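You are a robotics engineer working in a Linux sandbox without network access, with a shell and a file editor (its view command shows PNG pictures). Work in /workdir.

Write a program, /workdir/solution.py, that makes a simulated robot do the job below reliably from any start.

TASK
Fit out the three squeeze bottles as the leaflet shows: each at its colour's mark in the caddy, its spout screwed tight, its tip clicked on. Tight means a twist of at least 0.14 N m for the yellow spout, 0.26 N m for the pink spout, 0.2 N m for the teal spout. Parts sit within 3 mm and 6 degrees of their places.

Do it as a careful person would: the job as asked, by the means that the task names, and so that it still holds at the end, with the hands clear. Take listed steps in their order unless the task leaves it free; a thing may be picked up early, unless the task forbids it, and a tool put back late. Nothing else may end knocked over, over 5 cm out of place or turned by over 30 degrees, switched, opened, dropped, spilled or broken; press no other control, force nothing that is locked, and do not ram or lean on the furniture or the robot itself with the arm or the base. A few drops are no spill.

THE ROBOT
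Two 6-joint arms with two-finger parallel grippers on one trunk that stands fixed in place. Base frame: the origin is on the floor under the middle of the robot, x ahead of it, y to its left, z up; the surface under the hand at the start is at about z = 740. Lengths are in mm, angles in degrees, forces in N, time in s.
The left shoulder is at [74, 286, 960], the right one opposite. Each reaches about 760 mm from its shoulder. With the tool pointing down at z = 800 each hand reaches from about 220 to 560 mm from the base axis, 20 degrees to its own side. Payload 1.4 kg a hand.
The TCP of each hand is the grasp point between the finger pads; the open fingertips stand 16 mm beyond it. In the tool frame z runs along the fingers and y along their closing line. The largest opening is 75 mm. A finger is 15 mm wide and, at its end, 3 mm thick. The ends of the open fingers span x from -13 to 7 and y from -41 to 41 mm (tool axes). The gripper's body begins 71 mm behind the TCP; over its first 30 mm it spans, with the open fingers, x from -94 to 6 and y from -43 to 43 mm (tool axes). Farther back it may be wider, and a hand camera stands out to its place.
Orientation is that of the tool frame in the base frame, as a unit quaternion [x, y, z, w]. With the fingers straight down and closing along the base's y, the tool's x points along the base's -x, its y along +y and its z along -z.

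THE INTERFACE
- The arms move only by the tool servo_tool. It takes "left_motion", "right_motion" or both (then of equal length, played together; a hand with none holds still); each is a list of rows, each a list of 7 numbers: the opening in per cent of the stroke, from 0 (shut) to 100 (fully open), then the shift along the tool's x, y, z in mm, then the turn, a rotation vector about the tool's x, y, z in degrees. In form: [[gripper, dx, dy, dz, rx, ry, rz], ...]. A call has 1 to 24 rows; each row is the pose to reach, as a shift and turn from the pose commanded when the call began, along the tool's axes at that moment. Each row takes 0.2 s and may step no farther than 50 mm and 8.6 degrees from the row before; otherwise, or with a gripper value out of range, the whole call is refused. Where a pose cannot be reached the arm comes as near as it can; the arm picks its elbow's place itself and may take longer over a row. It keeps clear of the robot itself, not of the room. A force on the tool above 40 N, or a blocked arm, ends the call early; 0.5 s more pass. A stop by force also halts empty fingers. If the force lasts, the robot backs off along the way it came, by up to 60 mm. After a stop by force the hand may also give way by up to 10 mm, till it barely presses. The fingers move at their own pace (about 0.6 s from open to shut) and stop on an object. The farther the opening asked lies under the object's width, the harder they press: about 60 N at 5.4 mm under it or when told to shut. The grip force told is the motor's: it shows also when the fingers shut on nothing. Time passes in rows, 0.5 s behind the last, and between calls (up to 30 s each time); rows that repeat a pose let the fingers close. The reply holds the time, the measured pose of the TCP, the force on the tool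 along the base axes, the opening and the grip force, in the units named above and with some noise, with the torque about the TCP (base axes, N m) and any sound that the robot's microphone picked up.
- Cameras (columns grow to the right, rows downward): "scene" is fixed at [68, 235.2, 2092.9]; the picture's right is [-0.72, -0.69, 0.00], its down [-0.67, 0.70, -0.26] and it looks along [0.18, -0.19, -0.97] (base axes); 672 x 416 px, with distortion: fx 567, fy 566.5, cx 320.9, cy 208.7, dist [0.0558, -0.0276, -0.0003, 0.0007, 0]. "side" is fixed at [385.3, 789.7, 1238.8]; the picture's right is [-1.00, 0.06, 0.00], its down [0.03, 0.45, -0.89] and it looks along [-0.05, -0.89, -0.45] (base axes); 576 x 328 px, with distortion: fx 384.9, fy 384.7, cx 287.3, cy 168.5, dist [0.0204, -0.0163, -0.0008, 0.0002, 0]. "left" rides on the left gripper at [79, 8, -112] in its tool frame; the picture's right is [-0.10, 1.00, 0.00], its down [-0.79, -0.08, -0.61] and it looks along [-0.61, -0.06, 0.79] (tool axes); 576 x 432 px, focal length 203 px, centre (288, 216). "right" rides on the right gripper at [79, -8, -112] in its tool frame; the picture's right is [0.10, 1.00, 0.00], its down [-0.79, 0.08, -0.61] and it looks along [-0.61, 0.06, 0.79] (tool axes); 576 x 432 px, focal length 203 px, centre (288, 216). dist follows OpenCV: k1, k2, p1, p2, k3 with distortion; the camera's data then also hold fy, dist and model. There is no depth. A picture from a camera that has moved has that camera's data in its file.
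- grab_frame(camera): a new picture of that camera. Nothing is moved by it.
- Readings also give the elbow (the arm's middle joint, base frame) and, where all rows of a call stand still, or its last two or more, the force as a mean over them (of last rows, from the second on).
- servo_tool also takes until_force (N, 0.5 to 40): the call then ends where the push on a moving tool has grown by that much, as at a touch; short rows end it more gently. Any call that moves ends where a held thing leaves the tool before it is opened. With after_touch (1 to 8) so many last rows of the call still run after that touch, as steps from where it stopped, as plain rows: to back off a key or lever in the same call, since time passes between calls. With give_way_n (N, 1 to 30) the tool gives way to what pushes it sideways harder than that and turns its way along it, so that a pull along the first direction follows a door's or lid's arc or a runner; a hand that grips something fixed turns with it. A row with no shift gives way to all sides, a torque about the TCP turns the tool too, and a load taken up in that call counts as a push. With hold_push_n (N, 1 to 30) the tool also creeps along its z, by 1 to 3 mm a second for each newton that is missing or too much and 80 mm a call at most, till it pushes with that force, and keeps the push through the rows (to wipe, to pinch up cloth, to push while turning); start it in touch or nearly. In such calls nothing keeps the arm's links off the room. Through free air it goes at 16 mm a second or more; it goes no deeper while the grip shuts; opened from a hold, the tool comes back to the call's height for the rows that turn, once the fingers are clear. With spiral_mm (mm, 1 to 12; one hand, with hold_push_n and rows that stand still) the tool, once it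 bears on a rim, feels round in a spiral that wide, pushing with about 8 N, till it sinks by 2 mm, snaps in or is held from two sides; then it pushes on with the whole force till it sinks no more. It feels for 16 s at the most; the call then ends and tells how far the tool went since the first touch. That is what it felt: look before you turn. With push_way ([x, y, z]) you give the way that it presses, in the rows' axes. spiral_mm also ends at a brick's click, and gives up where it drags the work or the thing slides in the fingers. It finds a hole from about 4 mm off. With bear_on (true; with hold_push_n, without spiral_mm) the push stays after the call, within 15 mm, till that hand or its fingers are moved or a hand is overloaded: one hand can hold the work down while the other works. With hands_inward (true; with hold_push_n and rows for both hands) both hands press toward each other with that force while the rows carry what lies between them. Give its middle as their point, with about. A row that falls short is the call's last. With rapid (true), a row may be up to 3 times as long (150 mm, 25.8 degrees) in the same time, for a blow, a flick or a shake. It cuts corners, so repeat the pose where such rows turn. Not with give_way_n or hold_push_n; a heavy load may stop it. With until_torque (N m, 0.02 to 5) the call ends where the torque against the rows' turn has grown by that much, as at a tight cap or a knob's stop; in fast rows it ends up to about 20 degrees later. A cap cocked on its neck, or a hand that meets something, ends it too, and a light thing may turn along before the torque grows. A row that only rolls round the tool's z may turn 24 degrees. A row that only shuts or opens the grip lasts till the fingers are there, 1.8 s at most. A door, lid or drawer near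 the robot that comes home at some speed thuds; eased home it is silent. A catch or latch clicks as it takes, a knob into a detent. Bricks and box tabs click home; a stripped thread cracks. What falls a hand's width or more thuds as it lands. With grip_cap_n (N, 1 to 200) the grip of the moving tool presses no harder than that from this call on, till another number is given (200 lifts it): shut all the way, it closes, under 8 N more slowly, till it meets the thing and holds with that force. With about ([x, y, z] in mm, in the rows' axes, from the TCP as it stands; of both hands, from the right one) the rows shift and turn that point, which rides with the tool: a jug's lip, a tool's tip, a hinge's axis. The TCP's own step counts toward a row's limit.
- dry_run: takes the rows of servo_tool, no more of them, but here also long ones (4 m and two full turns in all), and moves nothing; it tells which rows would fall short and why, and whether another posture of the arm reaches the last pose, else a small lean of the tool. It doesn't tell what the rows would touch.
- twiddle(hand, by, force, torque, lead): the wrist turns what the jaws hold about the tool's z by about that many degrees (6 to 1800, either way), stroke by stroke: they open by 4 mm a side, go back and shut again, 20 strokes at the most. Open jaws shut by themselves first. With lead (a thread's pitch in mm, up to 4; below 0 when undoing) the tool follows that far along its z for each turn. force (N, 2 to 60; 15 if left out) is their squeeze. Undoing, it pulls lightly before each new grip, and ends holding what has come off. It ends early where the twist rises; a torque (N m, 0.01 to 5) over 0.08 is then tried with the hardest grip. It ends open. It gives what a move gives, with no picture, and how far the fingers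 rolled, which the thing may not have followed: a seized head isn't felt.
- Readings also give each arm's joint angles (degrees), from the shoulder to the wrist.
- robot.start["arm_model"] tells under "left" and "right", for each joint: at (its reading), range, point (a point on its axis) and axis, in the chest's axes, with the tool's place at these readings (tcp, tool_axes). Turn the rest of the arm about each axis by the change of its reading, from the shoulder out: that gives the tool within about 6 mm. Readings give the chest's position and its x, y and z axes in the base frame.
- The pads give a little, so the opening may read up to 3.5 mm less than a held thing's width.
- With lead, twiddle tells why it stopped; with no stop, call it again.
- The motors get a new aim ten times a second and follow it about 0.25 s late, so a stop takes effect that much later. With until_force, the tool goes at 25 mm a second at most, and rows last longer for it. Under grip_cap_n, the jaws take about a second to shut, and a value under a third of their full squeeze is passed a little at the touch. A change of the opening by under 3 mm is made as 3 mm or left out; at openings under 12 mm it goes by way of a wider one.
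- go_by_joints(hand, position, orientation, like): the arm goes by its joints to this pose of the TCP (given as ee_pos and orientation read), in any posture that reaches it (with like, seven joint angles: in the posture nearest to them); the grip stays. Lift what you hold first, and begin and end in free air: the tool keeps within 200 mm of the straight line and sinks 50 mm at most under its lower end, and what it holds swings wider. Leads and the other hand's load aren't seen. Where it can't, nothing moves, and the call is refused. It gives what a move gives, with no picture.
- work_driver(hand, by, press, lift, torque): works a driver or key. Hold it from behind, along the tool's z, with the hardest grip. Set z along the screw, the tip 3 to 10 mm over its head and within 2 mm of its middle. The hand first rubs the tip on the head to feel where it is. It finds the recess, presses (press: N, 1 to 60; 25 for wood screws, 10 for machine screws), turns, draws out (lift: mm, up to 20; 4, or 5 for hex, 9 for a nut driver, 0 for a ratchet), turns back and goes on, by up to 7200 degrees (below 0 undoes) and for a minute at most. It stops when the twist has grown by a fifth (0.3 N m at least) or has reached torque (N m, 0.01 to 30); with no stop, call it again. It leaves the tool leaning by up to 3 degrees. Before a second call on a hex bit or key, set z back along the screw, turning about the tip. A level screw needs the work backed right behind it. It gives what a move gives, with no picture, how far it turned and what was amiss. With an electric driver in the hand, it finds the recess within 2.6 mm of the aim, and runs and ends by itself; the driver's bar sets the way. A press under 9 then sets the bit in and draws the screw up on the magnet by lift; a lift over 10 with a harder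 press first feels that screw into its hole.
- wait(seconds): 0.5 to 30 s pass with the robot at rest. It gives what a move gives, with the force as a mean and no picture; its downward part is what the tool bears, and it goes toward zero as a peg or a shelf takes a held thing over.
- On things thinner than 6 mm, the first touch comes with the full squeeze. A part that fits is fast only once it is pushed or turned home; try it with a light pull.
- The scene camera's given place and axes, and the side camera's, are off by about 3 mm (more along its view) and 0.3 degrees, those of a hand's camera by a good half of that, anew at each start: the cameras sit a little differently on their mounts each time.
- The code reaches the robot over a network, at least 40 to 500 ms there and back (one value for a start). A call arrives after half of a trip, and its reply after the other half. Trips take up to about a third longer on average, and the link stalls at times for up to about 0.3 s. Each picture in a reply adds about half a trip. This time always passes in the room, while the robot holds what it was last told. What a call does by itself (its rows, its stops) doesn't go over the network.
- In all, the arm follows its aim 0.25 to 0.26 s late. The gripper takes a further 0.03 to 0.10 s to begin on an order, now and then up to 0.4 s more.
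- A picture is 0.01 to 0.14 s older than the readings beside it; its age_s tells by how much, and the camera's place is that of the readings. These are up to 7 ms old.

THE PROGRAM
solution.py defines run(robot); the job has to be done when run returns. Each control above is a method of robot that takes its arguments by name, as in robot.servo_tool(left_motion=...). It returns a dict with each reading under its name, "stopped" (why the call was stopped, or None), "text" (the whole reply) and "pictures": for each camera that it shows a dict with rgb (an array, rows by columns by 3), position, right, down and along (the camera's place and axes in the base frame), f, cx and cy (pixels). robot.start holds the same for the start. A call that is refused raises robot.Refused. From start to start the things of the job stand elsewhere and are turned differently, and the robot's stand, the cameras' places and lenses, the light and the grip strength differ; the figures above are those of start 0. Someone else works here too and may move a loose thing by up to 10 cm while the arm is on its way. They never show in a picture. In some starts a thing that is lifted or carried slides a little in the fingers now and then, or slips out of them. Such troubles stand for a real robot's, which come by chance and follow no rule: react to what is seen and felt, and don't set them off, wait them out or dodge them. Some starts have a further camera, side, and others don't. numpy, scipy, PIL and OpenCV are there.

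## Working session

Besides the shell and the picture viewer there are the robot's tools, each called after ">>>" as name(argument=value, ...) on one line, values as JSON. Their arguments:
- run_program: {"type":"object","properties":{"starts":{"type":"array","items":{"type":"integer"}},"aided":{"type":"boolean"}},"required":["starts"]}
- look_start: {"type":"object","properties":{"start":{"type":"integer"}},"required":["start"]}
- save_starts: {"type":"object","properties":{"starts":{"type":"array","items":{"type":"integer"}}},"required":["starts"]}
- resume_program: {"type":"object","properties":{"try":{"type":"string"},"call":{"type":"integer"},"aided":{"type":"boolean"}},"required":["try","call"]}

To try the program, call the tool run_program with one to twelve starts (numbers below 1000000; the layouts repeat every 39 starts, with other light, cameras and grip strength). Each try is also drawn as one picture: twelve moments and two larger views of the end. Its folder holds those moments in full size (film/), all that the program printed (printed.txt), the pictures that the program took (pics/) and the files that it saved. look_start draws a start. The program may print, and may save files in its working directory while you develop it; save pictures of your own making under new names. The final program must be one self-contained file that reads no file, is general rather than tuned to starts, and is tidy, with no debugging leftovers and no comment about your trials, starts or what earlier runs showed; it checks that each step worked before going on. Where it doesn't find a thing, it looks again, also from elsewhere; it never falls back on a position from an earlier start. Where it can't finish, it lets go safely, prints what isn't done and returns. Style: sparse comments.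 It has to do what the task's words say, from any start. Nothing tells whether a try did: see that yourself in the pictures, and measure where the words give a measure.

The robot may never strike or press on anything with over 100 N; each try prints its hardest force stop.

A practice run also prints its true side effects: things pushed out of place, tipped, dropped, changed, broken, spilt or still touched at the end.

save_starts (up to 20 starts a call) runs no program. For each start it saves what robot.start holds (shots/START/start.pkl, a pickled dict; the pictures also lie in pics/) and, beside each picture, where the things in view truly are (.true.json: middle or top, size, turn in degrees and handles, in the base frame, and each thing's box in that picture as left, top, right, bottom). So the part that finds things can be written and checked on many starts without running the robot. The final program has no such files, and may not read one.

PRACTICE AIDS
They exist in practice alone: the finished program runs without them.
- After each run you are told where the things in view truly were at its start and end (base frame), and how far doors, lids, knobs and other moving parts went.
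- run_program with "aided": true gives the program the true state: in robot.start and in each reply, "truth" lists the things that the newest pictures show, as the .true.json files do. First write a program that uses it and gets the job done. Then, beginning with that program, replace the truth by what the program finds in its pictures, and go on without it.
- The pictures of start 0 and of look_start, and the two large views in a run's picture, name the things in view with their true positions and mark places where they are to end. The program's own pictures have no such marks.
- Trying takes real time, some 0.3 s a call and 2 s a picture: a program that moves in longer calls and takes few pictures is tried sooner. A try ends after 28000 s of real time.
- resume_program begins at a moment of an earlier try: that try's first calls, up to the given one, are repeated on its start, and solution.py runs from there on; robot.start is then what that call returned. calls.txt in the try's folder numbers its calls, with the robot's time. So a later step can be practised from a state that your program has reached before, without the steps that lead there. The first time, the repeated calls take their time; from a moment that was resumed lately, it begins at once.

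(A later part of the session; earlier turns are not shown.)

```bash
cd /workdir/dev; cat src/a_geometry.py src/b_shapes.py src/c_pictures.py
```

```text
"""Fits out three squeeze bottles: bottles into the caddy, spouts screwed on, tips clicked on."""
import collections
import copy
import functools
import itertools

import cv2
import numpy as np
from scipy.spatial.transform import Rotation

rad, norm = np.radians, np.linalg.norm

# ---------------------------------------------------------------- geometry

UP = np.array([0.0, 0.0, 1.0])
DOWN = np.diag([-1.0, 1.0, -1.0])


def unit(v):
    return v / norm(v)


def cross(a, b):
    return a[..., [1, 2, 0]] * b[..., [2, 0, 1]] - a[..., [2, 0, 1]] * b[..., [1, 2, 0]]


def rot(v):
    t = norm(v)
    if t < 1e-12:
        return np.eye(3)
    k = np.array([[0, -v[2], v[1]], [v[2], 0, -v[0]], [-v[1], v[0], 0]]) / t
    return np.eye(3) + np.sin(t) * k + (1 - np.cos(t)) * k @ k


def rotvec(R):
    return Rotation.from_matrix(R).as_rotvec()


def rx(a):
    c, s = np.cos(a), np.sin(a)
    return np.array([[1, 0, 0], [0, c, -s], [0, s, c]])


def ry(a):
    c, s = np.cos(a), np.sin(a)
    return np.array([[c, 0, s], [0, 1, 0], [-s, 0, c]])


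def rz(a):
    c, s = np.cos(a), np.sin(a)
    return np.array([[c, -s, 0], [s, c, 0], [0, 0, 1]])


def pose(R, p):
    T = np.eye(4)
    T[:3, :3], T[:3, 3] = R, p
    return T


def inv(T):
    return pose(T[:3, :3].T, -T[:3, :3].T @ T[:3, 3])


def apply(T, P):
    return np.asarray(P, float) @ T[:3, :3].T + T[:3, 3]


def local(T, P):
    return (P - T[:3, 3]) @ T[:3, :3]


def shifted(T, d):
    return pose(T[:3, :3], T[:3, 3] + d)


def lifted(T, mm):
    return shifted(T, UP * mm)


def backed(T, mm):
    return shifted(T, -mm * T[:3, 2])


def bearing(v):
    return np.degrees(np.arctan2(v[1], v[0]))


def angle(u, v):
    return np.degrees(np.arccos(np.clip(u @ v, -1, 1)))


def direction(tilt, heading):
    return rz(rad(heading)) @ ry(rad(tilt)) @ UP


def frame(axis):
    """Axes with z along axis and y level."""
    return rz(np.arctan2(axis[1], axis[0])) @ ry(np.arccos(np.clip(axis[2], -1, 1)))


def attitude(heading, lean=0.0):
    """Tool axes: the camera stands behind the heading and sinks with a positive lean."""
    return rz(rad(heading)) @ ry(-rad(lean)) @ DOWN


def circle(n):
    t = np.arange(n) * 2 * np.pi / n
    return np.c_[np.cos(t), np.sin(t), np.zeros(n)]


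def rectangle(a, b, z=0.0):
    return np.array([[a, -b, z], [a, b, z], [-a, b, z], [-a, -b, z]], float)


def grid(*axes):
    return np.stack(np.meshgrid(*axes, indexing='ij'), -1).reshape(-1, len(axes)).astype(float)


def box_points(low, high, step):
    P = grid(*[np.linspace(a, b, int((b - a) / step) + 2) for a, b in zip(low, high)])
    return P[((P == low) | (P == high)).any(1)]


def box_distance(P, T, half):
    q = np.abs(T[:3, :3].T @ P.T - (T[:3, 3] @ T[:3, :3])[:, None]) - half[:, None]
    return np.sqrt((np.maximum(q, 0) ** 2).sum(0)) + np.minimum(q.max(0), 0)


def pierced(start, ends, low, high):
    """Which of the lines from start to the ends run into one of the boxes."""
    with np.errstate(divide='ignore', invalid='ignore'):
        a, b = (low[:, None] - start) / (ends - start), (high[:, None] - start) / (ends - start)
    entry = np.minimum(a, b).max(2)
    return ((entry < np.maximum(a, b).min(2)) & (entry > 0) & (entry < 1)).any(0)


def distances(A, B):
    """From each point of A to each point of B."""
    return np.sqrt(np.abs((A * A) @ np.ones((3, 1)) + (B * B) @ np.ones(3) - 2 * A @ B.T))


# ---------------------------------------------------------------- arm kinematics

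SIDE = {'left': 1.0, 'right': -1.0}
UPPER_ARM, FOREARM, WRIST_DROP = 264.0, np.array([245.0, 0.0, 60.0]), 74.0
TCP_FROM_KNUCKLE = np.array([44.0, 0.0, 166.3])
LOW = rad([-148, -88, -88, -178, -88, -118])
HIGH = rad([148, 118, 85, -2, 88, 118])


def arm_base(hand):
    return np.array([60.0, 300.0 * SIDE[hand], 960.0])


def chain(hand, a):
    """A point on each joint's axis, those axes and the tool's pose, for the joint angles a."""
    R1 = rz(a[0])
    R4 = R1 @ ry(a[1] + a[2] + a[3])
    R5 = R4 @ rx(a[4])
    R = R5 @ rz(a[5]) @ DOWN
    base = arm_base(hand)
    shoulder = base + 20 * R1[:, 0]
    elbow = shoulder + UPPER_ARM * (R1 @ ry(a[1]))[:, 2]
    wrist = elbow + R1 @ ry(a[1] + a[2]) @ FOREARM
    knuckle = wrist - WRIST_DROP * R4[:, 2]
    return (np.array([base, shoulder, elbow, wrist, knuckle, knuckle]),
            np.array([UP, R1[:, 1], R1[:, 1], R1[:, 1], R4[:, 0], R5[:, 2]]),
            pose(R, knuckle + R @ TCP_FROM_KNUCKLE))


def fk(hand, a):
    return chain(hand, a)[2]


def jacobian(hand, a, point):
    origins, axes, _ = chain(hand, a)
    return np.vstack([cross(axes, point - origins).T, axes.T])


def ik(hand, T):
    """Elbow-up joint angles for a tool pose; None where it is too far or too near."""
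    w = T[:3, 3] - T[:3, :3] @ TCP_FROM_KNUCKLE - arm_base(hand)
    yaw = np.arctan2(w[1], w[0])
    M = rz(-yaw) @ T[:3, :3] @ DOWN
    pitch = np.arctan2(M[0, 2], M[2, 2])
    r = np.hypot(w[0], w[1]) - 20 + WRIST_DROP * np.sin(pitch)
    z = w[2] + WRIST_DROP * np.cos(pitch)
    d, fore = np.hypot(r, z), norm(FOREARM)
    if not 60 < d < UPPER_ARM + fore - 0.5:
        return None
    upper = np.arctan2(r, z) - np.arccos((UPPER_ARM ** 2 + d * d - fore ** 2) / (2 * UPPER_ARM * d))
    lower = np.arctan2(FOREARM[2], FOREARM[0]) - np.arctan2(z - UPPER_ARM * np.cos(upper), r - UPPER_ARM * np.sin(upper))
    return np.array([yaw, upper, lower - upper, pitch - lower,
                     np.arcsin(np.clip(-M[1, 2], -1, 1)), np.arctan2(M[1, 0], M[1, 1])])


def leeway(a):
    """Degrees left to the nearest joint limit or to the stretched elbow."""
    if a is None:
        return -90.0
    return np.degrees(min((a - LOW).min(), (HIGH - a).min(), a[2] + rad(62)))



# ---------------------------------------------------------------- shapes of the things

TABLE, BOARD_TOP = 740.0, 749.0
SAFE_STRIP = 165.0  # how far before the board's middle things are safely on the table
BOARD_HALF = np.array([280.0, 100.0, 4.5])
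CADDY_HALF = np.array([100.0, 36.0, 18.0])
HOLE_RADIUS, HOLE_DEPTH = 22.5, 28.0
HOLES = {'pink': 0.0, 'yellow': -62.0, 'teal': 62.0}
TWIST = {'pink': 0.26, 'yellow': 0.14, 'teal': 0.2}
SHEET, SHEET_HALF = pose(rx(rad(61.1)), [0, 63, 132.5]), np.array([210.0, 151.0, 2.0])
STAND, STAND_HALF = pose(np.eye(3), [-138, 0, 770]), np.array([316.0, 441.0, 96.0])
TRUNK, TRUNK_HALF = pose(np.eye(3), [0, 0, 1100]), np.array([70.0, 200.0, 250.0])
SHOULDERS, SHOULDERS_HALF = pose(np.eye(3), [20, 0, 940]), np.array([100.0, 360.0, 90.0])
LABEL, SPOUT_BORE = (40.3, 69.8), 14.0


class Shape:
    """A solid of revolution, as convex sections of (height, radius), with the tilts at which it can rest."""

    def __init__(self, name, sections, rests, coloured=None):
        self.name, self.rests = name, rests
        self.sections = [np.array(s, float) for s in sections]
        self.length = self.sections[-1][-1, 0]
        self.radius = self.sections[0][:, 1].max()
        self.span = np.hypot(self.length / 2, self.radius)
        self.rings = [self.surface(s, 40) for s in self.sections]
        self.coloured = [self.surface(s, 16) for s in coloured or sections]
        heights = [np.linspace(s[0, 0], s[-1, 0], int(np.ptp(s[:, 0]) / 9) + 2) for s in self.sections]
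        self.cloud = np.vstack([self.surface(zip(h, np.interp(h, *s.T)), 16) for h, s in zip(heights, self.sections)])

    @staticmethod
    def surface(profile, n):
        return np.vstack([circle(n) * r + UP * h for h, r in profile])

    def radius_at(self, h):
        return max(np.interp(h, *s.T, left=0, right=0) for s in self.sections)

    def distance(self, P):
        r, h = np.hypot(P[:, 0], P[:, 1]), P[:, 2]
        pairs = [(r - np.interp(h, *s.T), np.maximum(s[0, 0] - h, h - s[-1, 0])) for s in self.sections]
        return np.min([np.hypot(np.maximum(a, 0), np.maximum(b, 0)) + np.minimum(np.maximum(a, b), 0)
                       for a, b in pairs], 0)


BOTTLE = Shape('bottle', [[(0, 19.5), (2, 21.4), (78, 21.4), (83, 19.8), (88, 16), (90.5, 13)], [(90.5, 12.6), (103, 12.6), (105, 13.1)]], (0, 90, 180),
               coloured=[[(LABEL[0], 21.4), (LABEL[1], 21.4)]])
SPOUT = Shape('spout', [[(0, 15.8), (15, 15.9), (15.9, 15.3)], [(15.9, 6.7), (30, 5.8)], [(30, 2.8), (37, 2.8), (42, 1.5)]], (0, 90, 118))
TIP = Shape('tip', [[(0, 6.2), (17, 6.2), (18.9, 4.5)]], (0, 90, 180))


class Caddy:
    """The caddy's shape about its middle."""

    name = 'caddy'
    cloud = box_points(-CADDY_HALF, CADDY_HALF, 16)

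    @staticmethod
    def distance(P):
        radial = np.hypot(np.minimum(np.abs(P[:, 0]), np.abs(np.abs(P[:, 0]) - HOLES['teal'])), P[:, 1])
        hollow = np.minimum(HOLE_RADIUS - radial, P[:, 2] - CADDY_HALF[2] + HOLE_DEPTH)
        return np.maximum(box_distance(P, np.eye(4), CADDY_HALF), hollow)


# The fingers, as rows of (z, rear edge x, thickness); their front edge is straight.
FINGER = np.array([(15.5, -3, 2.5), (12, -6, 3.5), (5, -13, 4.3), (-10, -27, 7.3), (-25, -42, 12.6),
                   (-40, -63, 19), (-46, -78, 21.4), (-51, -92, 24), (-62, -92, 24)])
FINGER_FRONT = 6.5
PAD = ((-7.5, 0, 0), (7.5, 3, 16))
FINGERTIP_ALLOWANCE = 3.5
HAND_BOXES = [((-94, -45, -88), (7, 45, -62)), ((-75, -31, -200), (-13, 31, -88))]


def finger_points(heights, step):
    """Points on the finger of the tool's +y side, with the jaws shut."""
    rows = []
    for z in heights:
        rear, thick = (np.interp(-z, -FINGER[:, 0], FINGER[:, i]) for i in (1, 2))
        rows.append(grid(np.linspace(rear, FINGER_FRONT, int((FINGER_FRONT - rear) / step) + 2), [0, thick], [z]))
    return np.vstack(rows)


def both_fingers(P, opening):
    P = P + [0, opening / 2, 0]
    return [P, P * [1, -1, 1]]


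FINGER_CLOUD = np.vstack([box_points(*PAD, 6), finger_points([5, 0], 7), finger_points([-7, -15, -24, -33, -42, -51, -62], 14)])
FINGER_PIECES = [finger_points(z, 200) for z in ([15.5, 12, 5, -10], [-10, -25, -40], [-40, -51, -62])]
HAND_CLOUD = {hand: np.vstack([box_points(*b, 22) for b in HAND_BOXES]
                              + [box_points((72, 8 * s - 13, -136), (98, 8 * s + 13, -109), 14),
                                 box_points((-13, 8 * s - 12, -140), (72, 8 * s + 12, -118), 25)])
              for hand, s in SIDE.items()}


def hand_points(hand, opening):
    return np.concatenate(both_fingers(FINGER_CLOUD, opening) + [HAND_CLOUD[hand]])


def hand_boxes(opening):
    """The low and the high corners of boxes that cover the hand's body, its camera and the finger of the +y side."""
    boxes = HAND_BOXES + [((-13, -21, -140), (98, 21, -109))]
    boxes += [((rear, opening / 2, z), (FINGER_FRONT, opening / 2 + thick, top))
              for top, (z, rear, thick) in zip(FINGER[:-1, 0], FINGER[1:])]
    return np.transpose(boxes, (1, 0, 2))


def hand_distance(P, opening):
    """Distance from the hand, for points in its tool's axes."""
    low, high = hand_boxes(opening).transpose(0, 2, 1)[..., None]
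    Q = np.array([P[:, 0], np.abs(P[:, 1]), P[:, 2]])[:, None]
    q = np.maximum(low - Q, Q - high)
    return (np.sqrt((np.maximum(q, 0) ** 2).sum(0)) + np.minimum(q.max(0), 0)).min(0)


def hand_pieces(opening):
    """Convex pieces that make up a hand."""
    return [side for piece in FINGER_PIECES for side in both_fingers(piece, opening)] + [box_points(*b, 20) for b in HAND_BOXES]


BALL_RADII = np.array([48.0] * 6 + [42.0] * 4 + [40.0, 42.0])


def arm_balls(hand, a):
    """Centres and radii of balls that cover the arm's links."""
    (_, shoulder, elbow, wrist, knuckle, _), axes, _ = chain(hand, a)
    steps = np.arange(5)[:, None]
    return np.concatenate([shoulder + (elbow - shoulder) * steps / 4, elbow + (wrist - elbow) * (steps + 1) / 5,
                           [knuckle, knuckle + 60 * axes[4]]]), BALL_RADII


class Part:
    def __init__(self, colour, shape):
        self.colour, self.shape = colour, shape
        self.moves, self.failed = 0, []
        self.forget()

    def forget(self):
        self.T = self.on_caddy = None
        self.ends_known, self.evidence = self.shape is not TIP, 0.0
        self.turn, self.snapped, self.done = 0.0, False, False

    def __str__(self):
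        return f'{self.colour} {self.shape.name}'.strip()

    def point(self, h):
        return self.T[:3, 3] + h * self.T[:3, 2]

    @property
    def middle(self):
        return self.point(self.shape.length / 2)

    @property
    def axis(self):
        return self.T[:3, 2]

    @property
    def tilt(self):
        return angle(self.axis, UP)


# ---------------------------------------------------------------- pictures

RED, BLUE, GREY, WOOD, TINT = np.array([[1, 0, 0], [0, 0, 1], [-1, 0, 1], [1.5, 0, -1], [-1, 2, -1]], np.float32)
COLOUR = {'yellow': np.array([0.8, 0.59, 0.08]), 'pink': np.array([0.88, 0.2, 0.42]), 'teal': np.array([0.12, 0.66, 0.72])}


class Shot:
    """A hand camera's picture with the place that it was taken from."""

    def __init__(self, picture):
        self.rgb = cv2.GaussianBlur(picture['rgb'].astype(np.float32), (0, 0), 0.6)
        U, _, V = np.linalg.svd(np.array([picture['right'], picture['down'], picture['along']]).T)
        self.T = pose(U @ V, picture['position'])
        self.f, self.centre = picture['f'], np.array([picture['cx'], picture['cy']]) - 0.5
        self.size = np.array(self.rgb.shape[1::-1])
        self.covered = np.zeros(self.rgb.shape[:2], np.uint8)
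        self.solids, self.boxes, self.masks, self.found = [], [], {}, {}
        self.lit = (self.rgb.sum(2) > 55).astype(np.uint8)
        self.faintest = np.clip(4 * np.median(np.abs((self.rgb[::4, 2::4] - self.rgb[::4, :-2:4]) @ TINT)), 3.5, 9)

    @property
    def eye(self):
        return self.T[:3, 3]

    def project(self, P):
        c = local(self.T, P)
        return self.centre + self.f * c[..., :2] / np.maximum(c[..., 2:], 1.0)

    def ray(self, uv):
        return unit(self.T[:3, :3] @ np.r_[(uv - self.centre) / self.f, 1])

    def slope(self, P, normal):
        """Pixels that each point's image moves along its normal for a millimetre along each base axis."""
        c = local(self.T, P)
        return np.c_[normal, -(normal * c[:, :2]).sum(1) / c[:, 2]] * self.f / c[:, 2:] @ self.T[:3, :3].T

    def sample(self, uv, image=None):
        uv = np.atleast_2d(uv).astype(np.float32)
        flat = uv if uv.ndim == 3 else uv[:, None]
        values = cv2.remap(self.rgb if image is None else image, flat[..., 0], flat[..., 1], cv2.INTER_LINEAR,
                           borderMode=cv2.BORDER_REPLICATE)
        return values if uv.ndim == 3 else values[:, 0]

    def in_clear(self, uv):
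        inside = ((uv > 1) & (uv < self.size - 2)).all(-1)
        at = np.clip(np.round(uv).astype(int), 0, self.size - 1)
        return inside & (self.covered[at[..., 1], at[..., 0]] == 0)

    def cover(self, pieces, rim):
        """Marks what the given convex pieces of the robot hide."""
        mask = np.zeros_like(self.covered)
        for P in pieces:
            P = P[local(self.T, P)[:, 2] > 8]
            if len(P) > 2:
                cv2.fillConvexPoly(mask, cv2.convexHull(np.clip(self.project(P), -3000, 3000).round().astype(np.int32)), 1)
        self.covered |= cv2.dilate(mask, cv2.getStructuringElement(cv2.MORPH_ELLIPSE, (2 * rim + 1,) * 2))

    def sees(self, P, but=(), rim=1.5):
        """Tells for each point whether it is in the picture, with neither robot nor known thing before it."""
        seen = self.in_clear(self.project(P)) & (local(self.T, P)[:, 2] > 20)
        for name, T, low, high in self.boxes:
            seen &= name in but or ~pierced(local(T, self.eye), local(T, P), low, high)
        for thing, T in self.solids:
            if thing in but or not seen.any():
                continue
            start, end = local(T, self.eye), local(T, P[seen])
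            way = (end - start) / norm(end - start, axis=1, keepdims=True)
            middle, span = UP * thing.shape.length / 2, thing.shape.span
            along = way @ (middle - start)
            near = norm(start + way * along[:, None] - middle, axis=1) < span + rim
            if near.any():
                steps = np.minimum(along[near, None] + np.linspace(-span, span, 15), norm(end - start, axis=1)[near, None])
                gaps = thing.shape.distance((start + way[near, None] * steps[..., None]).reshape(-1, 3))
                near[near] = gaps.reshape(-1, 15).min(1) < rim
                seen[seen] = ~near
        return seen

    def normals(self, P, along, outward):
        uv = self.project(P)
        t, out = self.project(P + 0.1 * along) - uv, self.project(P + 0.1 * outward) - uv
        n = np.c_[t[:, 1], -t[:, 0]] / (norm(t, axis=1, keepdims=True) + 1e-9)
        return n * np.sign((n * out).sum(1))[:, None]

    def edges(self, P, normal, weights, reach, least=12.0, shift=0.0):
        """Offsets along the normals to where the weighted colour falls off, and which of them were found."""
        if not len(P):
            return np.zeros(0), np.zeros(0, bool)
        steps = np.arange(-reach - 1.5, reach + 1.51, 0.5)
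        uv = (self.project(P) + shift)[:, None] + steps[:, None] * normal[:, None]
        aside = normal[:, None, ::-1] * [0.9, -0.9]
        values = (sum(self.sample(uv + k * aside) for k in (-1, 0, 1)) * np.reshape(weights, (-1, 1, 3))).sum(2) / 3
        drop, steps = values[:, :-4] - values[:, 4:], steps[2:-2]
        score = drop * self.in_clear(uv[:, 2:-2]) * np.exp(-0.5 * (steps / reach) ** 2)
        k, i = score[:, 1:-1].argmax(1) + 1, np.arange(len(P))
        before, peak, after = drop[i, k - 1], drop[i, k], drop[i, k + 1]
        offset = steps[k] + 0.25 * (before - after) / np.minimum(before - 2 * peak + after, -1e-6)
        return offset, (peak > least) & (score[i, k] > 0) & (peak >= before) & (peak >= after)

    def against(self, colour, uv):
        """Weights that bring out a colour and are blind to what lies at these pixels, in light or shade."""
        behind = self.sample(uv) + 10 if len(uv) else np.zeros((0, 3))
        behind /= norm(behind, axis=1, keepdims=True)
        weights = COLOUR[colour] - behind * (behind @ COLOUR[colour])[:, None]
        return weights * np.minimum(0.7 / (weights ** 2).sum(1, keepdims=True).clip(0.01), 2.45 / norm(weights, axis=1, keepdims=True).clip(0.1))

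    def colour_mask(self, colour):
        if not self.masks:
            total = self.rgb.sum(2) + 30
            tint, warmth = self.rgb @ TINT / total, self.rgb @ -GREY / total
            usable = self.lit > self.covered
            tint -= np.median(tint[usable][::7])
            found = {'yellow': (tint > 0.065) & (warmth > 0.25), 'pink': tint < -0.28, 'teal': (tint > 0.075) & (warmth < -0.05)}
            self.masks = {name: (mask & usable).astype(np.uint8) for name, mask in found.items()}
        return self.masks[colour]


def trust(residual, scale):
    return 1 / (1 + (residual / scale) ** 2) ** 2


def polyline(corners, step):
    """Points along a level, anticlockwise outline, with their ways along it and out of it."""
    P, along = [], []
    for a, b in zip(corners, np.roll(corners, -1, 0)):
        n = max(int(norm(b - a) / step), 1)
        P.append(a + np.outer((np.arange(n) + 0.5) / n, b - a))
        along.append(np.tile(unit(b - a), (n, 1)))
    along = np.vstack(along)
    return np.vstack(P), along, cross(along, UP)


def outline(shot, shape, T):
    """Points of a part's outline in a picture, their outward normals there, and which lie on its coloured surface."""
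    hulls = []
    for ring in shape.rings:
        P = apply(T, ring)
        uv = shot.project(P).astype(np.float32)
        order = cv2.convexHull(uv, returnPoints=False)[:, 0]
        hulls.append((P[order], uv[order]))
    points, normals = [], []
    for k, (P, uv) in enumerate(hulls):
        side = np.roll(uv, -1, 0) - uv
        length = norm(side, axis=1) + 1e-6
        ends = np.cumsum(length)
        at = np.linspace(0, ends[-1], int(np.clip(ends[-1] / 1.5, 16, 140)), endpoint=False)
        i = np.searchsorted(ends, at, side='right')
        share = ((at - ends[i] + length[i]) / length[i])[:, None]
        Q, q = P[i] + share * (np.roll(P, -1, 0) - P)[i], uv[i] + share * side[i]
        free = np.ones(len(Q), bool)
        for _, other in hulls[:k] + hulls[k + 1:]:
            way = np.roll(other, -1, 0) - other
            out = np.c_[way[:, 1], -way[:, 0]] / (norm(way, axis=1, keepdims=True) + 1e-6)
            free &= (q @ out.T - (other * out).sum(1)).max(1) > 1
        points.append(Q[free])
        normals.append((np.c_[side[i, 1], -side[i, 0]] / length[i, None])[free])
    P, n = np.vstack(points), np.vstack(normals)
    if shape is not BOTTLE:
        return P, n, np.ones(len(P), bool)
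    h = local(T, P)[:, 2]
    coloured = (h > LABEL[0]) & (h < LABEL[1])
    for height, sign in zip(LABEL, (-1, 1)):
        radial = circle(60) @ T[:3, :3].T
        rim = apply(T, UP * height) + radial * BOTTLE.radius
        front = ((shot.eye - rim) * radial).sum(1) > 0.2 * norm(shot.eye - rim, axis=1)
        P = np.vstack([P, rim[front]])
        n = np.vstack([n, shot.normals(rim[front], cross(radial[front], T[:3, 2]), sign * T[:3, 2])])
        coloured = np.r_[coloured, np.ones(front.sum(), bool)]
    return P, n, coloured


def paint(shot, shape, T, corner, size):
    """The coloured surface of a part, as it would show in a window of the picture."""
    mask = np.zeros(size[::-1], np.uint8)
    for P in shape.coloured:
        uv = shot.project(apply(T, P)) - corner
        out = uv - uv.mean(0)
        uv = ((uv - 0.45 * out / (norm(out, axis=1, keepdims=True) + 1e-6)) * 8).round().astype(np.int32)
        cv2.fillConvexPoly(mask, cv2.convexHull(uv), 1, shift=3)
    h = local(T, shot.eye)[2]
    if shape is BOTTLE and not LABEL[0] < h < LABEL[1]:
        cv2.fillConvexPoly(mask, cv2.convexHull(uv[:16] if h < LABEL[0] else uv[16:]), 0, shift=3)
    return mask


def in_view(shot, part, P, n):
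    """Which points of a part's outline are seen, and not against something of its own colour."""
    seen = shot.sees(P, but=(part,))
    for other, T in shot.solids:
        if other is not part and other.colour == part.colour and local(shot.T, T[:3, 3])[2] > 60 and len(P):
            seen &= shot.sample(shot.project(P) + 2 * n, paint(shot, other.shape, T, 0, shot.size)) == 0
    return seen


def showing(shot, part, T):
    """The share of a part's outline that is in view, how many pixels just inside should show its colour, and how many do."""
    if local(shot.T, T[:3, 3])[2] < 60:
        return 0.0, 0, 0
    P, n, coloured = outline(shot, part.shape, T)
    seen = in_view(shot, part, P, n)
    inside = (shot.project(P) - 2 * n)[seen & coloured]
    if len(inside):
        inside = inside[shot.sample(inside, cv2.erode(paint(shot, part.shape, T, 0, shot.size), np.ones((3, 3)))) > 0]
    return seen.mean(), len(inside), shot.sample(inside, shot.colour_mask(part.colour)).sum() if len(inside) else 0


def overlap(shot, part, T):
    """How well a part at T covers the patch of its colour there, from 0 to 1."""
    painted = paint(shot, part.shape, T, 0, shot.size)
    free = cv2.dilate(painted, np.ones((25, 25))) & (shot.lit > shot.covered)
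    for other, place in shot.solids:
        if other is not part and other.colour == part.colour and local(shot.T, place[:3, 3])[2] > 60:
            free &= painted | 1 - cv2.dilate(paint(shot, other.shape, place, 0, shot.size), np.ones((3, 3)))
    mask = shot.colour_mask(part.colour)
    return (painted & mask & free).sum() / (((painted | mask) & free).sum() + 1)


def nearby(shot, part, radii):
    """Of the poses that far from a part's, the one that best covers its colour."""
    poses = [shifted(part.T, mm * way) for mm in radii for way in circle(2 * mm // 3 + 4)]
    return max(poses, key=lambda T: overlap(shot, part, T))


def moved(T, twist, about):
    R = rot(twist[3:])
    return pose(R @ T[:3, :3], about + twist[:3] + R @ (T[:3, 3] - about))


def fit_part(part, T, shots, prior, reaches=(4, 2.5, 1.5, 1.5), doubt=0.7):
    """Moves a part's outline onto the edges in the pictures; gives its pose and the share of the outline found.

    Each picture may slip by as much as its camera's place is in doubt (mm)."""
    shape, count = part.shape, 6 + 2 * len(shots)
    slips, share = np.zeros(count - 6), 0.0
    stiffness = np.repeat([(norm(shot.eye - T[:3, 3]) / shot.f / d) ** 2
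                           for shot, d in zip(shots, np.broadcast_to(doubt, len(shots)))], 2)
    for reach in reaches:
        middle = apply(T, UP * shape.length / 2)
        rows, offsets, weights, tried = [], [], [], 0.0
        for i, shot in enumerate(shots):
            P, n, coloured = outline(shot, shape, T)
            seen = in_view(shot, part, P, n)
            P, n, coloured = P[seen], n[seen], coloured[seen]
            slip = slips[2 * i:2 * i + 2]
            contrast = shot.against(part.colour, shot.project(P) + slip + (reach + 1) * n)
            offset, ok = shot.edges(P, n, np.where(coloured[:, None], contrast, BLUE), reach, shot.faintest, slip)
            g, weight = shot.slope(P[ok], n[ok]), np.where(coloured, 2.0, 0.7)
            J = np.zeros((len(g), count))
            J[:, :6], J[:, 6 + 2 * i:8 + 2 * i] = np.c_[g, cross(P[ok] - middle, g)], n[ok]
            rows.append(J)
            offsets.append(offset[ok])
            weights.append(weight[ok])
            tried += weight.sum()
        J, offset, weight = np.vstack(rows), np.concatenate(offsets), np.concatenate(weights)
        base = prior(T)
        K = np.zeros((len(base), count))
        for j, nudge in enumerate(np.diag([0.01] * 3 + [0.001] * 3)):
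            K[:, j] = (prior(moved(T, nudge, middle)) - base) / nudge[j]
        held_back = K.T @ K + np.diag(np.r_[[0.01] * 3, [10.0] * 3, stiffness])
        pull, step = K.T @ base + np.r_[np.zeros(6), stiffness * slips], np.zeros(count)
        for scale in (reach, reach / 2, reach / 2):
            w = weight * trust(J @ step - offset, scale)
            step = np.linalg.solve(J.T @ (J * w[:, None]) + held_back, J.T @ (w * offset) - pull)
        share = weight @ np.exp(-0.5 * ((J @ step - offset) / 0.7) ** 2) / max(tried, 24)
        step[3:6] -= T[:3, 2] * (step[3:6] @ T[:3, 2])
        T, slips = moved(T, step[:6], middle), slips + step[6:]
    return T, share


def calibrate_mount(shot, opening):
    """The camera's place on the hand, from the fingers' outline in a picture whose pose is given in tool axes."""
    z = np.arange(13.0, -46, -1.0)
    edge = np.c_[np.full(len(z), FINGER_FRONT), np.interp(-z, -FINGER[:, 0], FINGER[:, 2]), z]
    P = np.vstack(both_fingers(edge, opening))
    along = np.vstack([np.gradient(side, axis=0) for side in both_fingers(edge, opening)])
    outward = np.sign(P * [0, 1, 0])
    ends = np.vstack(both_fingers(grid([FINGER_FRONT], [0.6, 1.0, 1.4, 1.8], [FINGER[0, 0] - 0.5]), opening))
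    rail = grid([FINGER_FRONT], np.sign(shot.eye[1]) * np.arange(5, 26, 2), [-64])
    P = np.vstack([P, ends, rail])
    along = np.vstack([along, np.tile([0, 1.0, 0], (len(ends) + len(rail), 1))])
    outward = np.vstack([outward, np.tile(UP, (len(ends) + len(rail), 1))])
    given = shot.eye.copy()
    for reach in (10, 7, 4, 3, 2, 2):
        n = shot.normals(P, along, outward)
        offset, ok = shot.edges(P, n, -RED, reach, 8.0)
        J, shift = -shot.slope(P[ok], n[ok]), np.zeros(3)
        for scale in (reach, reach / 2):
            w = trust(J @ shift - offset[ok], scale)
            shift = np.linalg.solve(J.T @ (J * w[:, None]) + np.eye(3) / 3, J.T @ (w * offset[ok]) + (given - shot.eye) / 3)
        shot.T = shifted(shot.T, shift)
    return shot.T
```

```bash
cd /workdir/dev; cat src/d_arm.py; cat debug.py e5.py
```

```text
# ---------------------------------------------------------------- moving an arm

FRICTION = rad([0.35, 1.2, 0.9, 0.7, 0.55, 0.55])
STICK_SLIP = rad([0.12, 0.5, 0.35, 0.15, 0.13, 0.13])
BACKLASH = rad(0.13)
STIFFNESS = np.array([80.0, 80, 80, 10, 10, 10]) * 1000
# Spread of an arm's errors: joint offsets, base shift and tilt, tool shift and turn, and the joints' passing play.
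ARM_SPREAD = np.r_[rad([2.0] * 6), [6.0] * 3, rad([0.3] * 2), [1.5] * 3, rad([0.6] * 3), rad([0.16] * 6)]
LEVER_LENGTHS = np.array([500.0, 550, 400, 240, 180, 120])
PAD_MIDDLE = np.array([0.0, 0.0, 9.0])
Body = collections.namedtuple('Body', 'centres radii tool tool_read width')


class Trouble(Exception):
    """A step went wrong; the scene has to be looked at again."""


class Shifted(Trouble):
    """A part lies a little otherwise than planned for."""


def between(A, B, step, turn=7.0):
    """Poses on the straight way from A to B."""
    shift, spin = B[:3, 3] - A[:3, 3], rotvec(B[:3, :3] @ A[:3, :3].T)
    n = int(max(norm(shift) / step, np.degrees(norm(spin)) / turn)) + 1
    return [pose(rot(spin * s) @ A[:3, :3], A[:3, 3] + shift * s) for s in np.arange(1, n + 1) / n]


def search_way(from_start, from_goal, free):
    """Grows ways from both ends at random till two of them can be joined."""
    random = np.random.default_rng(0)
    ends = np.array([from_start[0][0], from_goal[0][0]])
    for ways, others in [(from_start, from_goal), (from_goal, from_start)] * 400:
        aim = random.uniform(ends.min(0) - rad([35, 50, 40, 40, 40, 30]), ends.max(0) + rad([35, 0, 20, 40, 40, 30]))
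        way = min(ways, key=lambda way: norm(way[-1] - aim))
        a = way[-1] + (aim - way[-1]) * min(1, 0.5 / norm(aim - way[-1]))
        if leeway(a) > 1 and free(way[-1], a):
            ways.append(way + [a])
            other = min(others, key=lambda way: norm(way[-1] - a))
            if free(a, other[-1]):
                return (ways[-1] + other[::-1])[::1 if ways is from_start else -1][1:]
    return None


class Arm:
    def __init__(self, world, hand, error):
        self.world, self.hand, self.error = world, hand, error
        self.aim = self.read()
        self.opening = 75.0
        self.held = self.grasp = self.steadies = None
        self.lag = {1: FRICTION.copy(), -1: -FRICTION}
        self.last_way = np.zeros(6)
        self.seen_at = self.joints
        self.camera = self.given_camera = self.blank = None

    def reading(self, name):
        return np.array(self.world.reply[f'{self.hand}_{name}'], float)

    def read(self):
        return pose(Rotation.from_quat(self.reading('orientation')).as_matrix(), self.reading('ee_pos'))

    @property
    def joints(self):
        a = ik(self.hand, self.read())
        if a is None:
            q, s = self.reading('joint angles'), SIDE[self.hand]
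            a = rad([-s * q[0], q[1], q[3] - 90, q[4] - 90, s * (q[5] - 90), s * q[6]])
        return a - BACKLASH * self.last_way

    @property
    def width(self):
        return float(self.reading('gripper_width'))

    @property
    def engaged(self):
        return self.held or self.steadies

    def tool(self, a=None, error=None):
        """The tool's true pose."""
        e = self.error if error is None else error
        T = fk(self.hand, (self.joints if a is None else a) + e[:6] + e[17:])
        return moved(T, np.r_[e[6:11], 0], arm_base(self.hand)) @ pose(rot(e[14:17]), e[11:14])

    def solve(self, T):
        """The joint angles that bring the tool truly to T, or None."""
        e, base = self.error, arm_base(self.hand)
        a = ik(self.hand, inv(moved(np.eye(4), np.r_[e[6:11], 0], base)) @ T @ inv(pose(rot(e[14:17]), e[11:14])))
        return None if a is None else a - e[:6] - e[17:]

    def body(self, a=None, width=None):
        """What the other arm has to keep clear of."""
        a = self.joints if a is None else a
        return Body(*arm_balls(self.hand, a), self.tool(a), fk(self.hand, a), width or self.width)

    def levers(self, a, point):
        """How a point of the tool shifts and turns with each joint."""
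        a = a + self.error[:6]
        return jacobian(self.hand, a, apply(fk(self.hand, a), point))

    def send(self, aims, **options):
        """Plays poses as rows; tells whether all of them ran."""
        if self.aim is None:
            self.regain()
        dense = []
        for T in aims:
            dense += between(dense[-1] if dense else self.aim, T, 48, 8.4)
        while dense:
            part, dense = dense[:24], dense[24:]
            steps = [inv(self.aim) @ T for T in part]
            rows = [[self.opening / 0.75, *D[:3, 3].tolist(), *np.degrees(rotvec(D[:3, :3])).tolist()] for D in steps]
            reply = self.world.call('servo_tool', **{self.hand + '_motion': rows}, **options)
            self.aim = part[-1]
            if reply['stopped'] or any('out of reach' in key for key in reply):
                note('STOPPED', reply['stopped'], [v for key, v in reply.items() if 'out of reach' in key])
                self.aim = None
                return False
        return True

    def regain(self):
        """After a stop the commanded pose is unknown: gives it anew."""
        T = self.read()
        self.world.call('go_by_joints', hand=self.hand, position=T[:3, 3].tolist(),
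                        orientation=Rotation.from_matrix(T[:3, :3]).as_quat().tolist())
        self.aim = T

    def follow(self, path, rest=3, learn=True, press=0.0):
        """Moves through joint angles, each joint led by as much as its friction holds it back.

        The soft joints are led on farther so as to press down by so many newtons (one value, or one a row)."""
        if self.aim is None:
            self.regain()
        start = self.joints
        turned, way, aims = start.copy(), np.zeros(6), []
        idle = start + BACKLASH * self.last_way + (self.lag[1] + self.lag[-1]) / 2
        for a, force in zip(path, np.broadcast_to(press, len(path))):
            moving = np.abs(a - turned) > rad(0.12)
            way[moving], turned[moving] = np.sign(a - turned)[moving], a[moving]
            led = np.where(way == 0, idle, turned + np.where(way > 0, self.lag[1], self.lag[-1]) + BACKLASH * way)
            if force:
                led = led - force * self.levers(a, PAD_MIDDLE)[2] / STIFFNESS
            aims.append(fk(self.hand, np.clip(led, LOW, HIGH)))
        if not self.send(aims + aims[-1:] * rest):
            raise Trouble(f'the {self.hand} arm was stopped')
        stirred = np.abs(self.joints - start) > rad(0.1)
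        self.last_way = np.where(stirred & (way != 0), way, self.last_way)
        if learn and rest > 1 and not (self.held and self.held.shape is Caddy):
            short = turned - self.joints
            for s in (1, -1):
                change = np.where(stirred, 0.35 * short, s * rad(0.15)) * (way == s)
                self.lag[s] = s * np.clip(s * (self.lag[s] + change), 0.1 * FRICTION, 2.5 * FRICTION)

    def straight(self, A, B, step):
        """Joint angles on the straight way from A to B, as far as the arm reaches."""
        return list(itertools.takewhile(lambda a: leeway(a) > -1, map(self.solve, between(A, B, step))))

    def line(self, T, step, partly=False):
        path = self.straight(self.tool(), T, step)
        if not partly and leeway(self.solve(T)) <= -1:
            raise Trouble('a straight move is out of reach')
        if path:
            self.follow(path)

    def bear(self, *forces):
        """Stays where it is and presses down by these forces in turn."""
        self.follow([self.joints] * len(forces), rest=2, learn=False, press=forces)

    def route(self, start, goal, room):
        """Joint angles by which the arm, with what it holds, gets from start to goal clear of everything."""
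        other = self.world.other(self)
        given = dict(but=(self.held, other.held), opening=max(self.width, 0 if self.held else self.opening),
                     beside=other.body(), load=self.held and apply(self.grasp, self.held.shape.cloud))
        ends = [(a, self.world.gaps(self, a, **given) - 1) for a in (start, goal)]
        ends = [(a, np.minimum(gaps, max(gaps.min(), 0) + room / 3)) for a, gaps in ends]

        def free(a, b):
            sweep, share, spare = np.abs(b - a) @ LEVER_LENGTHS + 1, 0.0, 0.0
            while share < 1:
                share = min(share + max(spare, 24) / sweep, 1.0)
                q = a + (b - a) * share
                need = np.minimum(*[gaps + np.degrees(np.abs(q - end).max()) * room / 30 for end, gaps in ends])
                spare = (self.world.gaps(self, q, **given) - np.minimum(need, room)).min()
                if spare < 0:
                    return False
            return True

        def raised(a):
            T = self.tool(a)
            above = [self.solve(W) for W in (lifted(T, 40), backed(T, 50), lifted(T, 90), lifted(T, 150))]
            folded = [a + rad([0, -t, t / 2, t / 2, 0, 0]) for t in (12, 25, 45)] + [a - rad([0, t, 0, 0, 0, 0]) for t in (12, 25)]
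            return [a] + [q for q in above + folded if leeway(q) > 1 and free(a, q)]

        if free(start, goal):
            return [goal]
        near_start, near_goal = raised(start), raised(goal)
        for a, b in sorted(itertools.product(near_start, near_goal), key=lambda p: norm(p[0] - start) + norm(p[1] - goal)):
            if free(a, b):
                return [a, b, goal]
        return search_way([[start, a] for a in near_start], [[goal, b] for b in near_goal], free) if room < 10 else None

    def travel(self, goal):
        """Goes to these joint angles if there is a free way; tells whether there was."""
        stops = self.route(self.joints, goal, 18)
        if not stops and self.world.other(self).park(insist=False):
            stops = self.route(self.joints, goal, 18)
        stops = stops or self.route(self.joints, goal, 7)
        if not stops: note('NO WAY', np.degrees(self.joints), np.degrees(goal))
        if stops:
            self.pass_through(stops, 3)
        return bool(stops)

    def pass_through(self, stops, rest):
        path = [self.joints]
        for b in stops:
            a = path[-1]
            ends = np.array([fk(self.hand, q)[:3, 3] for q in np.linspace(a, b, 6)])
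            n = max(norm(np.diff(ends, axis=0), axis=1).sum() / (22 if self.held else 30), np.degrees(norm(b - a)) / 6)
            if n > 0.01:
                s = np.linspace(0, 1, int(n) + 3)[1:]
                path += [a + (b - a) * share for share in (s + s * s * (3 - 2 * s)) / 2]
        self.follow(path[1:] or path, rest)

    def park(self, insist=True):
        """Folds a free arm out of the way, after the other one if need be; tells whether it moved."""
        goal = rad([40 * SIDE[self.hand], 0, 0, -10, 0, 0])
        if self.engaged or np.abs(self.joints - goal).max() < rad(5):
            return False
        stops = self.route(self.joints, goal, 18)
        if not stops and insist and self.world.other(self).park(insist=False):
            return self.park(insist=False)
        stops = stops or self.route(self.joints, goal, 7)
        if stops:
            self.pass_through(stops, 1)
        return bool(stops)

    def settle(self, T, within, point=PAD_MIDDLE, way=UP, along=1.0, tries=5):
        """Works a point of the tool toward its place at the pose T; gives the miss that is left.

        A miss along the given way counts only by the share along, and a turn about the upright hardly at all."""
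        W = np.diag([1.0, 1, 1, 20, 20, 8])
        W[:3, :3] -= (1 - along) * np.outer(way, way)
        for left in range(tries, -1, -1):
            now, a = self.tool(), self.joints
            miss = W @ np.r_[apply(T, point) - apply(now, point), rotvec(T[:3, :3] @ now[:3, :3].T)]
            if not left or max(norm(miss[:3]), norm(miss[3:]) - 0.2) < within:
                break
            J, options = W @ self.levers(a, point), []
            for chosen in list(itertools.product((0, 1), repeat=6))[1:]:
                step = np.linalg.solve((J * chosen).T @ (J * chosen) + 20 * np.eye(6), (J * chosen).T @ miss)
                if (np.abs(step) > rad(0.12)).sum() == sum(chosen):
                    options.append((norm(J @ step - miss) ** 2 + norm(J * STICK_SLIP * chosen) ** 2, step))
            if not options:
                break
            step = min(options, key=lambda o: o[0])[1]
            self.follow([a + step * share for share in ((0.5, 1) if np.abs(step).max() > rad(0.8) else (1,))], rest=2)
        return norm(miss[:3])

    def grip(self, opening, **options):
        if self.aim is None:
            self.regain()
        self.opening = opening
        self.send([self.aim] * 2, **options)
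        return self.width

    def release(self, opening, retreat):
        self.grip(min(opening, 75.0))
        self.steadies = None
        self.line(backed(self.tool(), retreat), 7, partly=True)
import pickle, time, traceback
np.set_printoptions(precision=2, suppress=True, linewidth=170)


class Recorder:
    def __init__(s, robot):
        s.robot, s.start, s.Refused, s.log, s.truth = robot, robot.start, robot.Refused, [], {}
        s.base = 0; s.world = None; REC[0] = s; s.keep('start', {}, robot.start)

    def keep(s, name, k, r):
        for t in r.get('truth', []):
            s.truth[t['name']] = t
        r = dict(r)
        if 'pictures' in r:
            r['pictures'] = {c: dict(p, rgb=cv2.imencode('.png', p['rgb'])[1]) for c, p in r['pictures'].items() if c in SIDE}
        if s.world and s.log and not isinstance(s.log[-1][2], str): s.log[-1][2]['_state'] = state(s.world)
        s.log.append((name, k, r))

    def __getattr__(s, name):
        def call(**k):
            try:
                r = getattr(s.robot, name)(**k)
            except s.Refused as e:
                s.log.append((name, k, str(e)))
                raise
            s.keep(name, k, r)
            return r
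        return call

    def save(s):
        pickle.dump(s.log, open('log.pkl', 'wb'))


def true_frame(w, rec):
    """Takes the program's frame to the true one, by the board."""
    b = rec.truth['bottle board']; B = w.places['board']
    T = pose(rz(rad(b['yaw'])), b['centre'])
    if T[:3, 0] @ B[:3, 0] < 0: T = T @ pose(rz(np.pi), [0, 0, 0])
    return T @ inv(B)


def compare(w, rec, parts=None):
    G = true_frame(w, rec); out = []
    for p in parts or w.parts.values():
        t = rec.truth.get(str(p).replace('bottle', 'squeeze bottle'))
        if p.T is None or t is None: out.append(f'{p}: {"NOT FOUND" if p.T is None else "no truth"}'); continue
        out.append('%s: %.2f %s t%d/%d' % (p, getattr(p, 'score', 0), (apply(G, p.middle) - t['centre']).round(1), round(p.tilt), t['tilt']))
    if not parts:
        t = rec.truth['bottle caddy']; C = G @ w.places['caddy']
        out.append('caddy %s yaw %.1f t%.0f/%d' % ((C[:3, 3] - t['centre']).round(1), (np.degrees(np.arctan2(C[1, 0], C[0, 0])) - t['yaw'] + 180) % 360 - 180, angle(C[:3, 2], UP), t['tilt']))
    return ' | '.join(out)


NOTES = []


def note(*a):
    NOTES.append(' '.join('%.2f' % x if isinstance(x, float) else str(np.round(x, 1)) if isinstance(x, np.ndarray) else str(x) for x in a))


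def save_notes():
    open('notes.txt', 'w').write('\n'.join(NOTES) + '\n')


REC = [None]
def truth(p):
    t = REC[0] and REC[0].truth.get(str(p).replace('bottle', 'squeeze bottle'))
    return 'true %s y%d t%d' % (t['centre'], t['yaw'], t['tilt']) if t else ''
def desc(T): return '%s l%d' % (T[:3, 3].round().astype(int), angle(-T[:3, 2], UP) * np.sign(-T[2, 0]))
def describe(w, part, m, last):
    note('MOVE', part, 'last' if last else 'via', m.grasp.arm.hand, round(m.grasp.lean), m.grasp.point, desc(m.pick), '>', desc(m.place), 'cost', m.cost, 'call', len(REC[0].log) if REC[0] else '', truth(part))
def snapshot(shot, point):
    if not hasattr(shot, 'rgb'): return ''
    u, v = shot.project(point).round().astype(int); name = 'snap%d.png' % len(NOTES)
    cv2.imwrite(name, cv2.getRectSubPix(shot.rgb, (40, 40), (float(u), float(v)))[..., ::-1]); return name


class Keep(pickle.Pickler):
    def persistent_id(s, o):
        if isinstance(o, Recorder): return 'robot'
        if isinstance(o, Shape): return o.name.upper()
        if isinstance(o, type) and globals().get(o.__name__) is o: return o.__name__
def dump(w, tag):
    reply, w.reply = w.reply, None
    with open(tag + '.pkl', 'wb') as f: Keep(f).dump((w, REC[0].truth, REC[0].base + len(REC[0].log) - 1))
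    w.reply = reply; note('DUMP', tag, 'call', REC[0].base + len(REC[0].log) - 1, 't', reply['time_s']); save_notes()
def load(rec, path):
    u = type('U', (pickle.Unpickler,), {'persistent_load': lambda s, n: rec if n == 'robot' else globals()[n]})
    w, t, rec.base = u(open('/workdir/runs/' + path + '.pkl', 'rb')).load(); w.reply = rec.start; rec.truth = {**t, **rec.truth}
    for h, a in w.arms.items(): a.error = w.errors[w.SLOT[h]]
    rec.world = w
    return w
def sounds(r): return {k[-22:]: v for k, v in r.items() if v and 'allow' not in k and not k.startswith(('left_', 'right_', 'chest', 'time', 'text', 'truth', 'pictures', '_'))}
def force(arm): r = arm.world.reply; return np.array(r.get(arm.hand + '_mean force', r[arm.hand + '_wrist_force']))
def stage_mark(w, shape):
    if REC[0] and not any(p.on_caddy is not None for p in w.parts.values() if p.shape is shape): dump(w, shape.name)
def trouble_mark(w, t): note('TROUBLE', t, 'call', REC[0].base + len(REC[0].log) - 1, traceback.extract_tb(t.__traceback__)[-2].name); save_notes()
def state(w):
    return dict(parts={str(p): p.T for p in w.parts.values() if p.T is not None}, places=dict(w.places), tools={h: a.tool() for h, a in w.arms.items()},
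                shot=getattr(w, 'last_shot_T', None), shots=getattr(w, 'last_shots', None), errors=w.errors.copy())
_look, _init = World.look, World.__init__
def _looking(w, arm, **k):
    shot = _look(w, arm, **k); w.last_shot_T = shot.T; return shot
def _starting(w, robot):
    _init(w, robot); robot.world = w
World.look, World.__init__ = _looking, _starting
job = run
def run(robot):
    rec = Recorder(robot)
    try: job(rec)
    except Exception: note(traceback.format_exc()[-700:])
    finally: rec.save(); save_notes()
ROUNDS = 9
_tighten, _click = tighten, click_on
def tighten(w, s): dump(w, 'spun_' + s.colour); _tighten(w, s)
def click_on(w, s): dump(w, 'tip_' + s.colour); _click(w, s)
```

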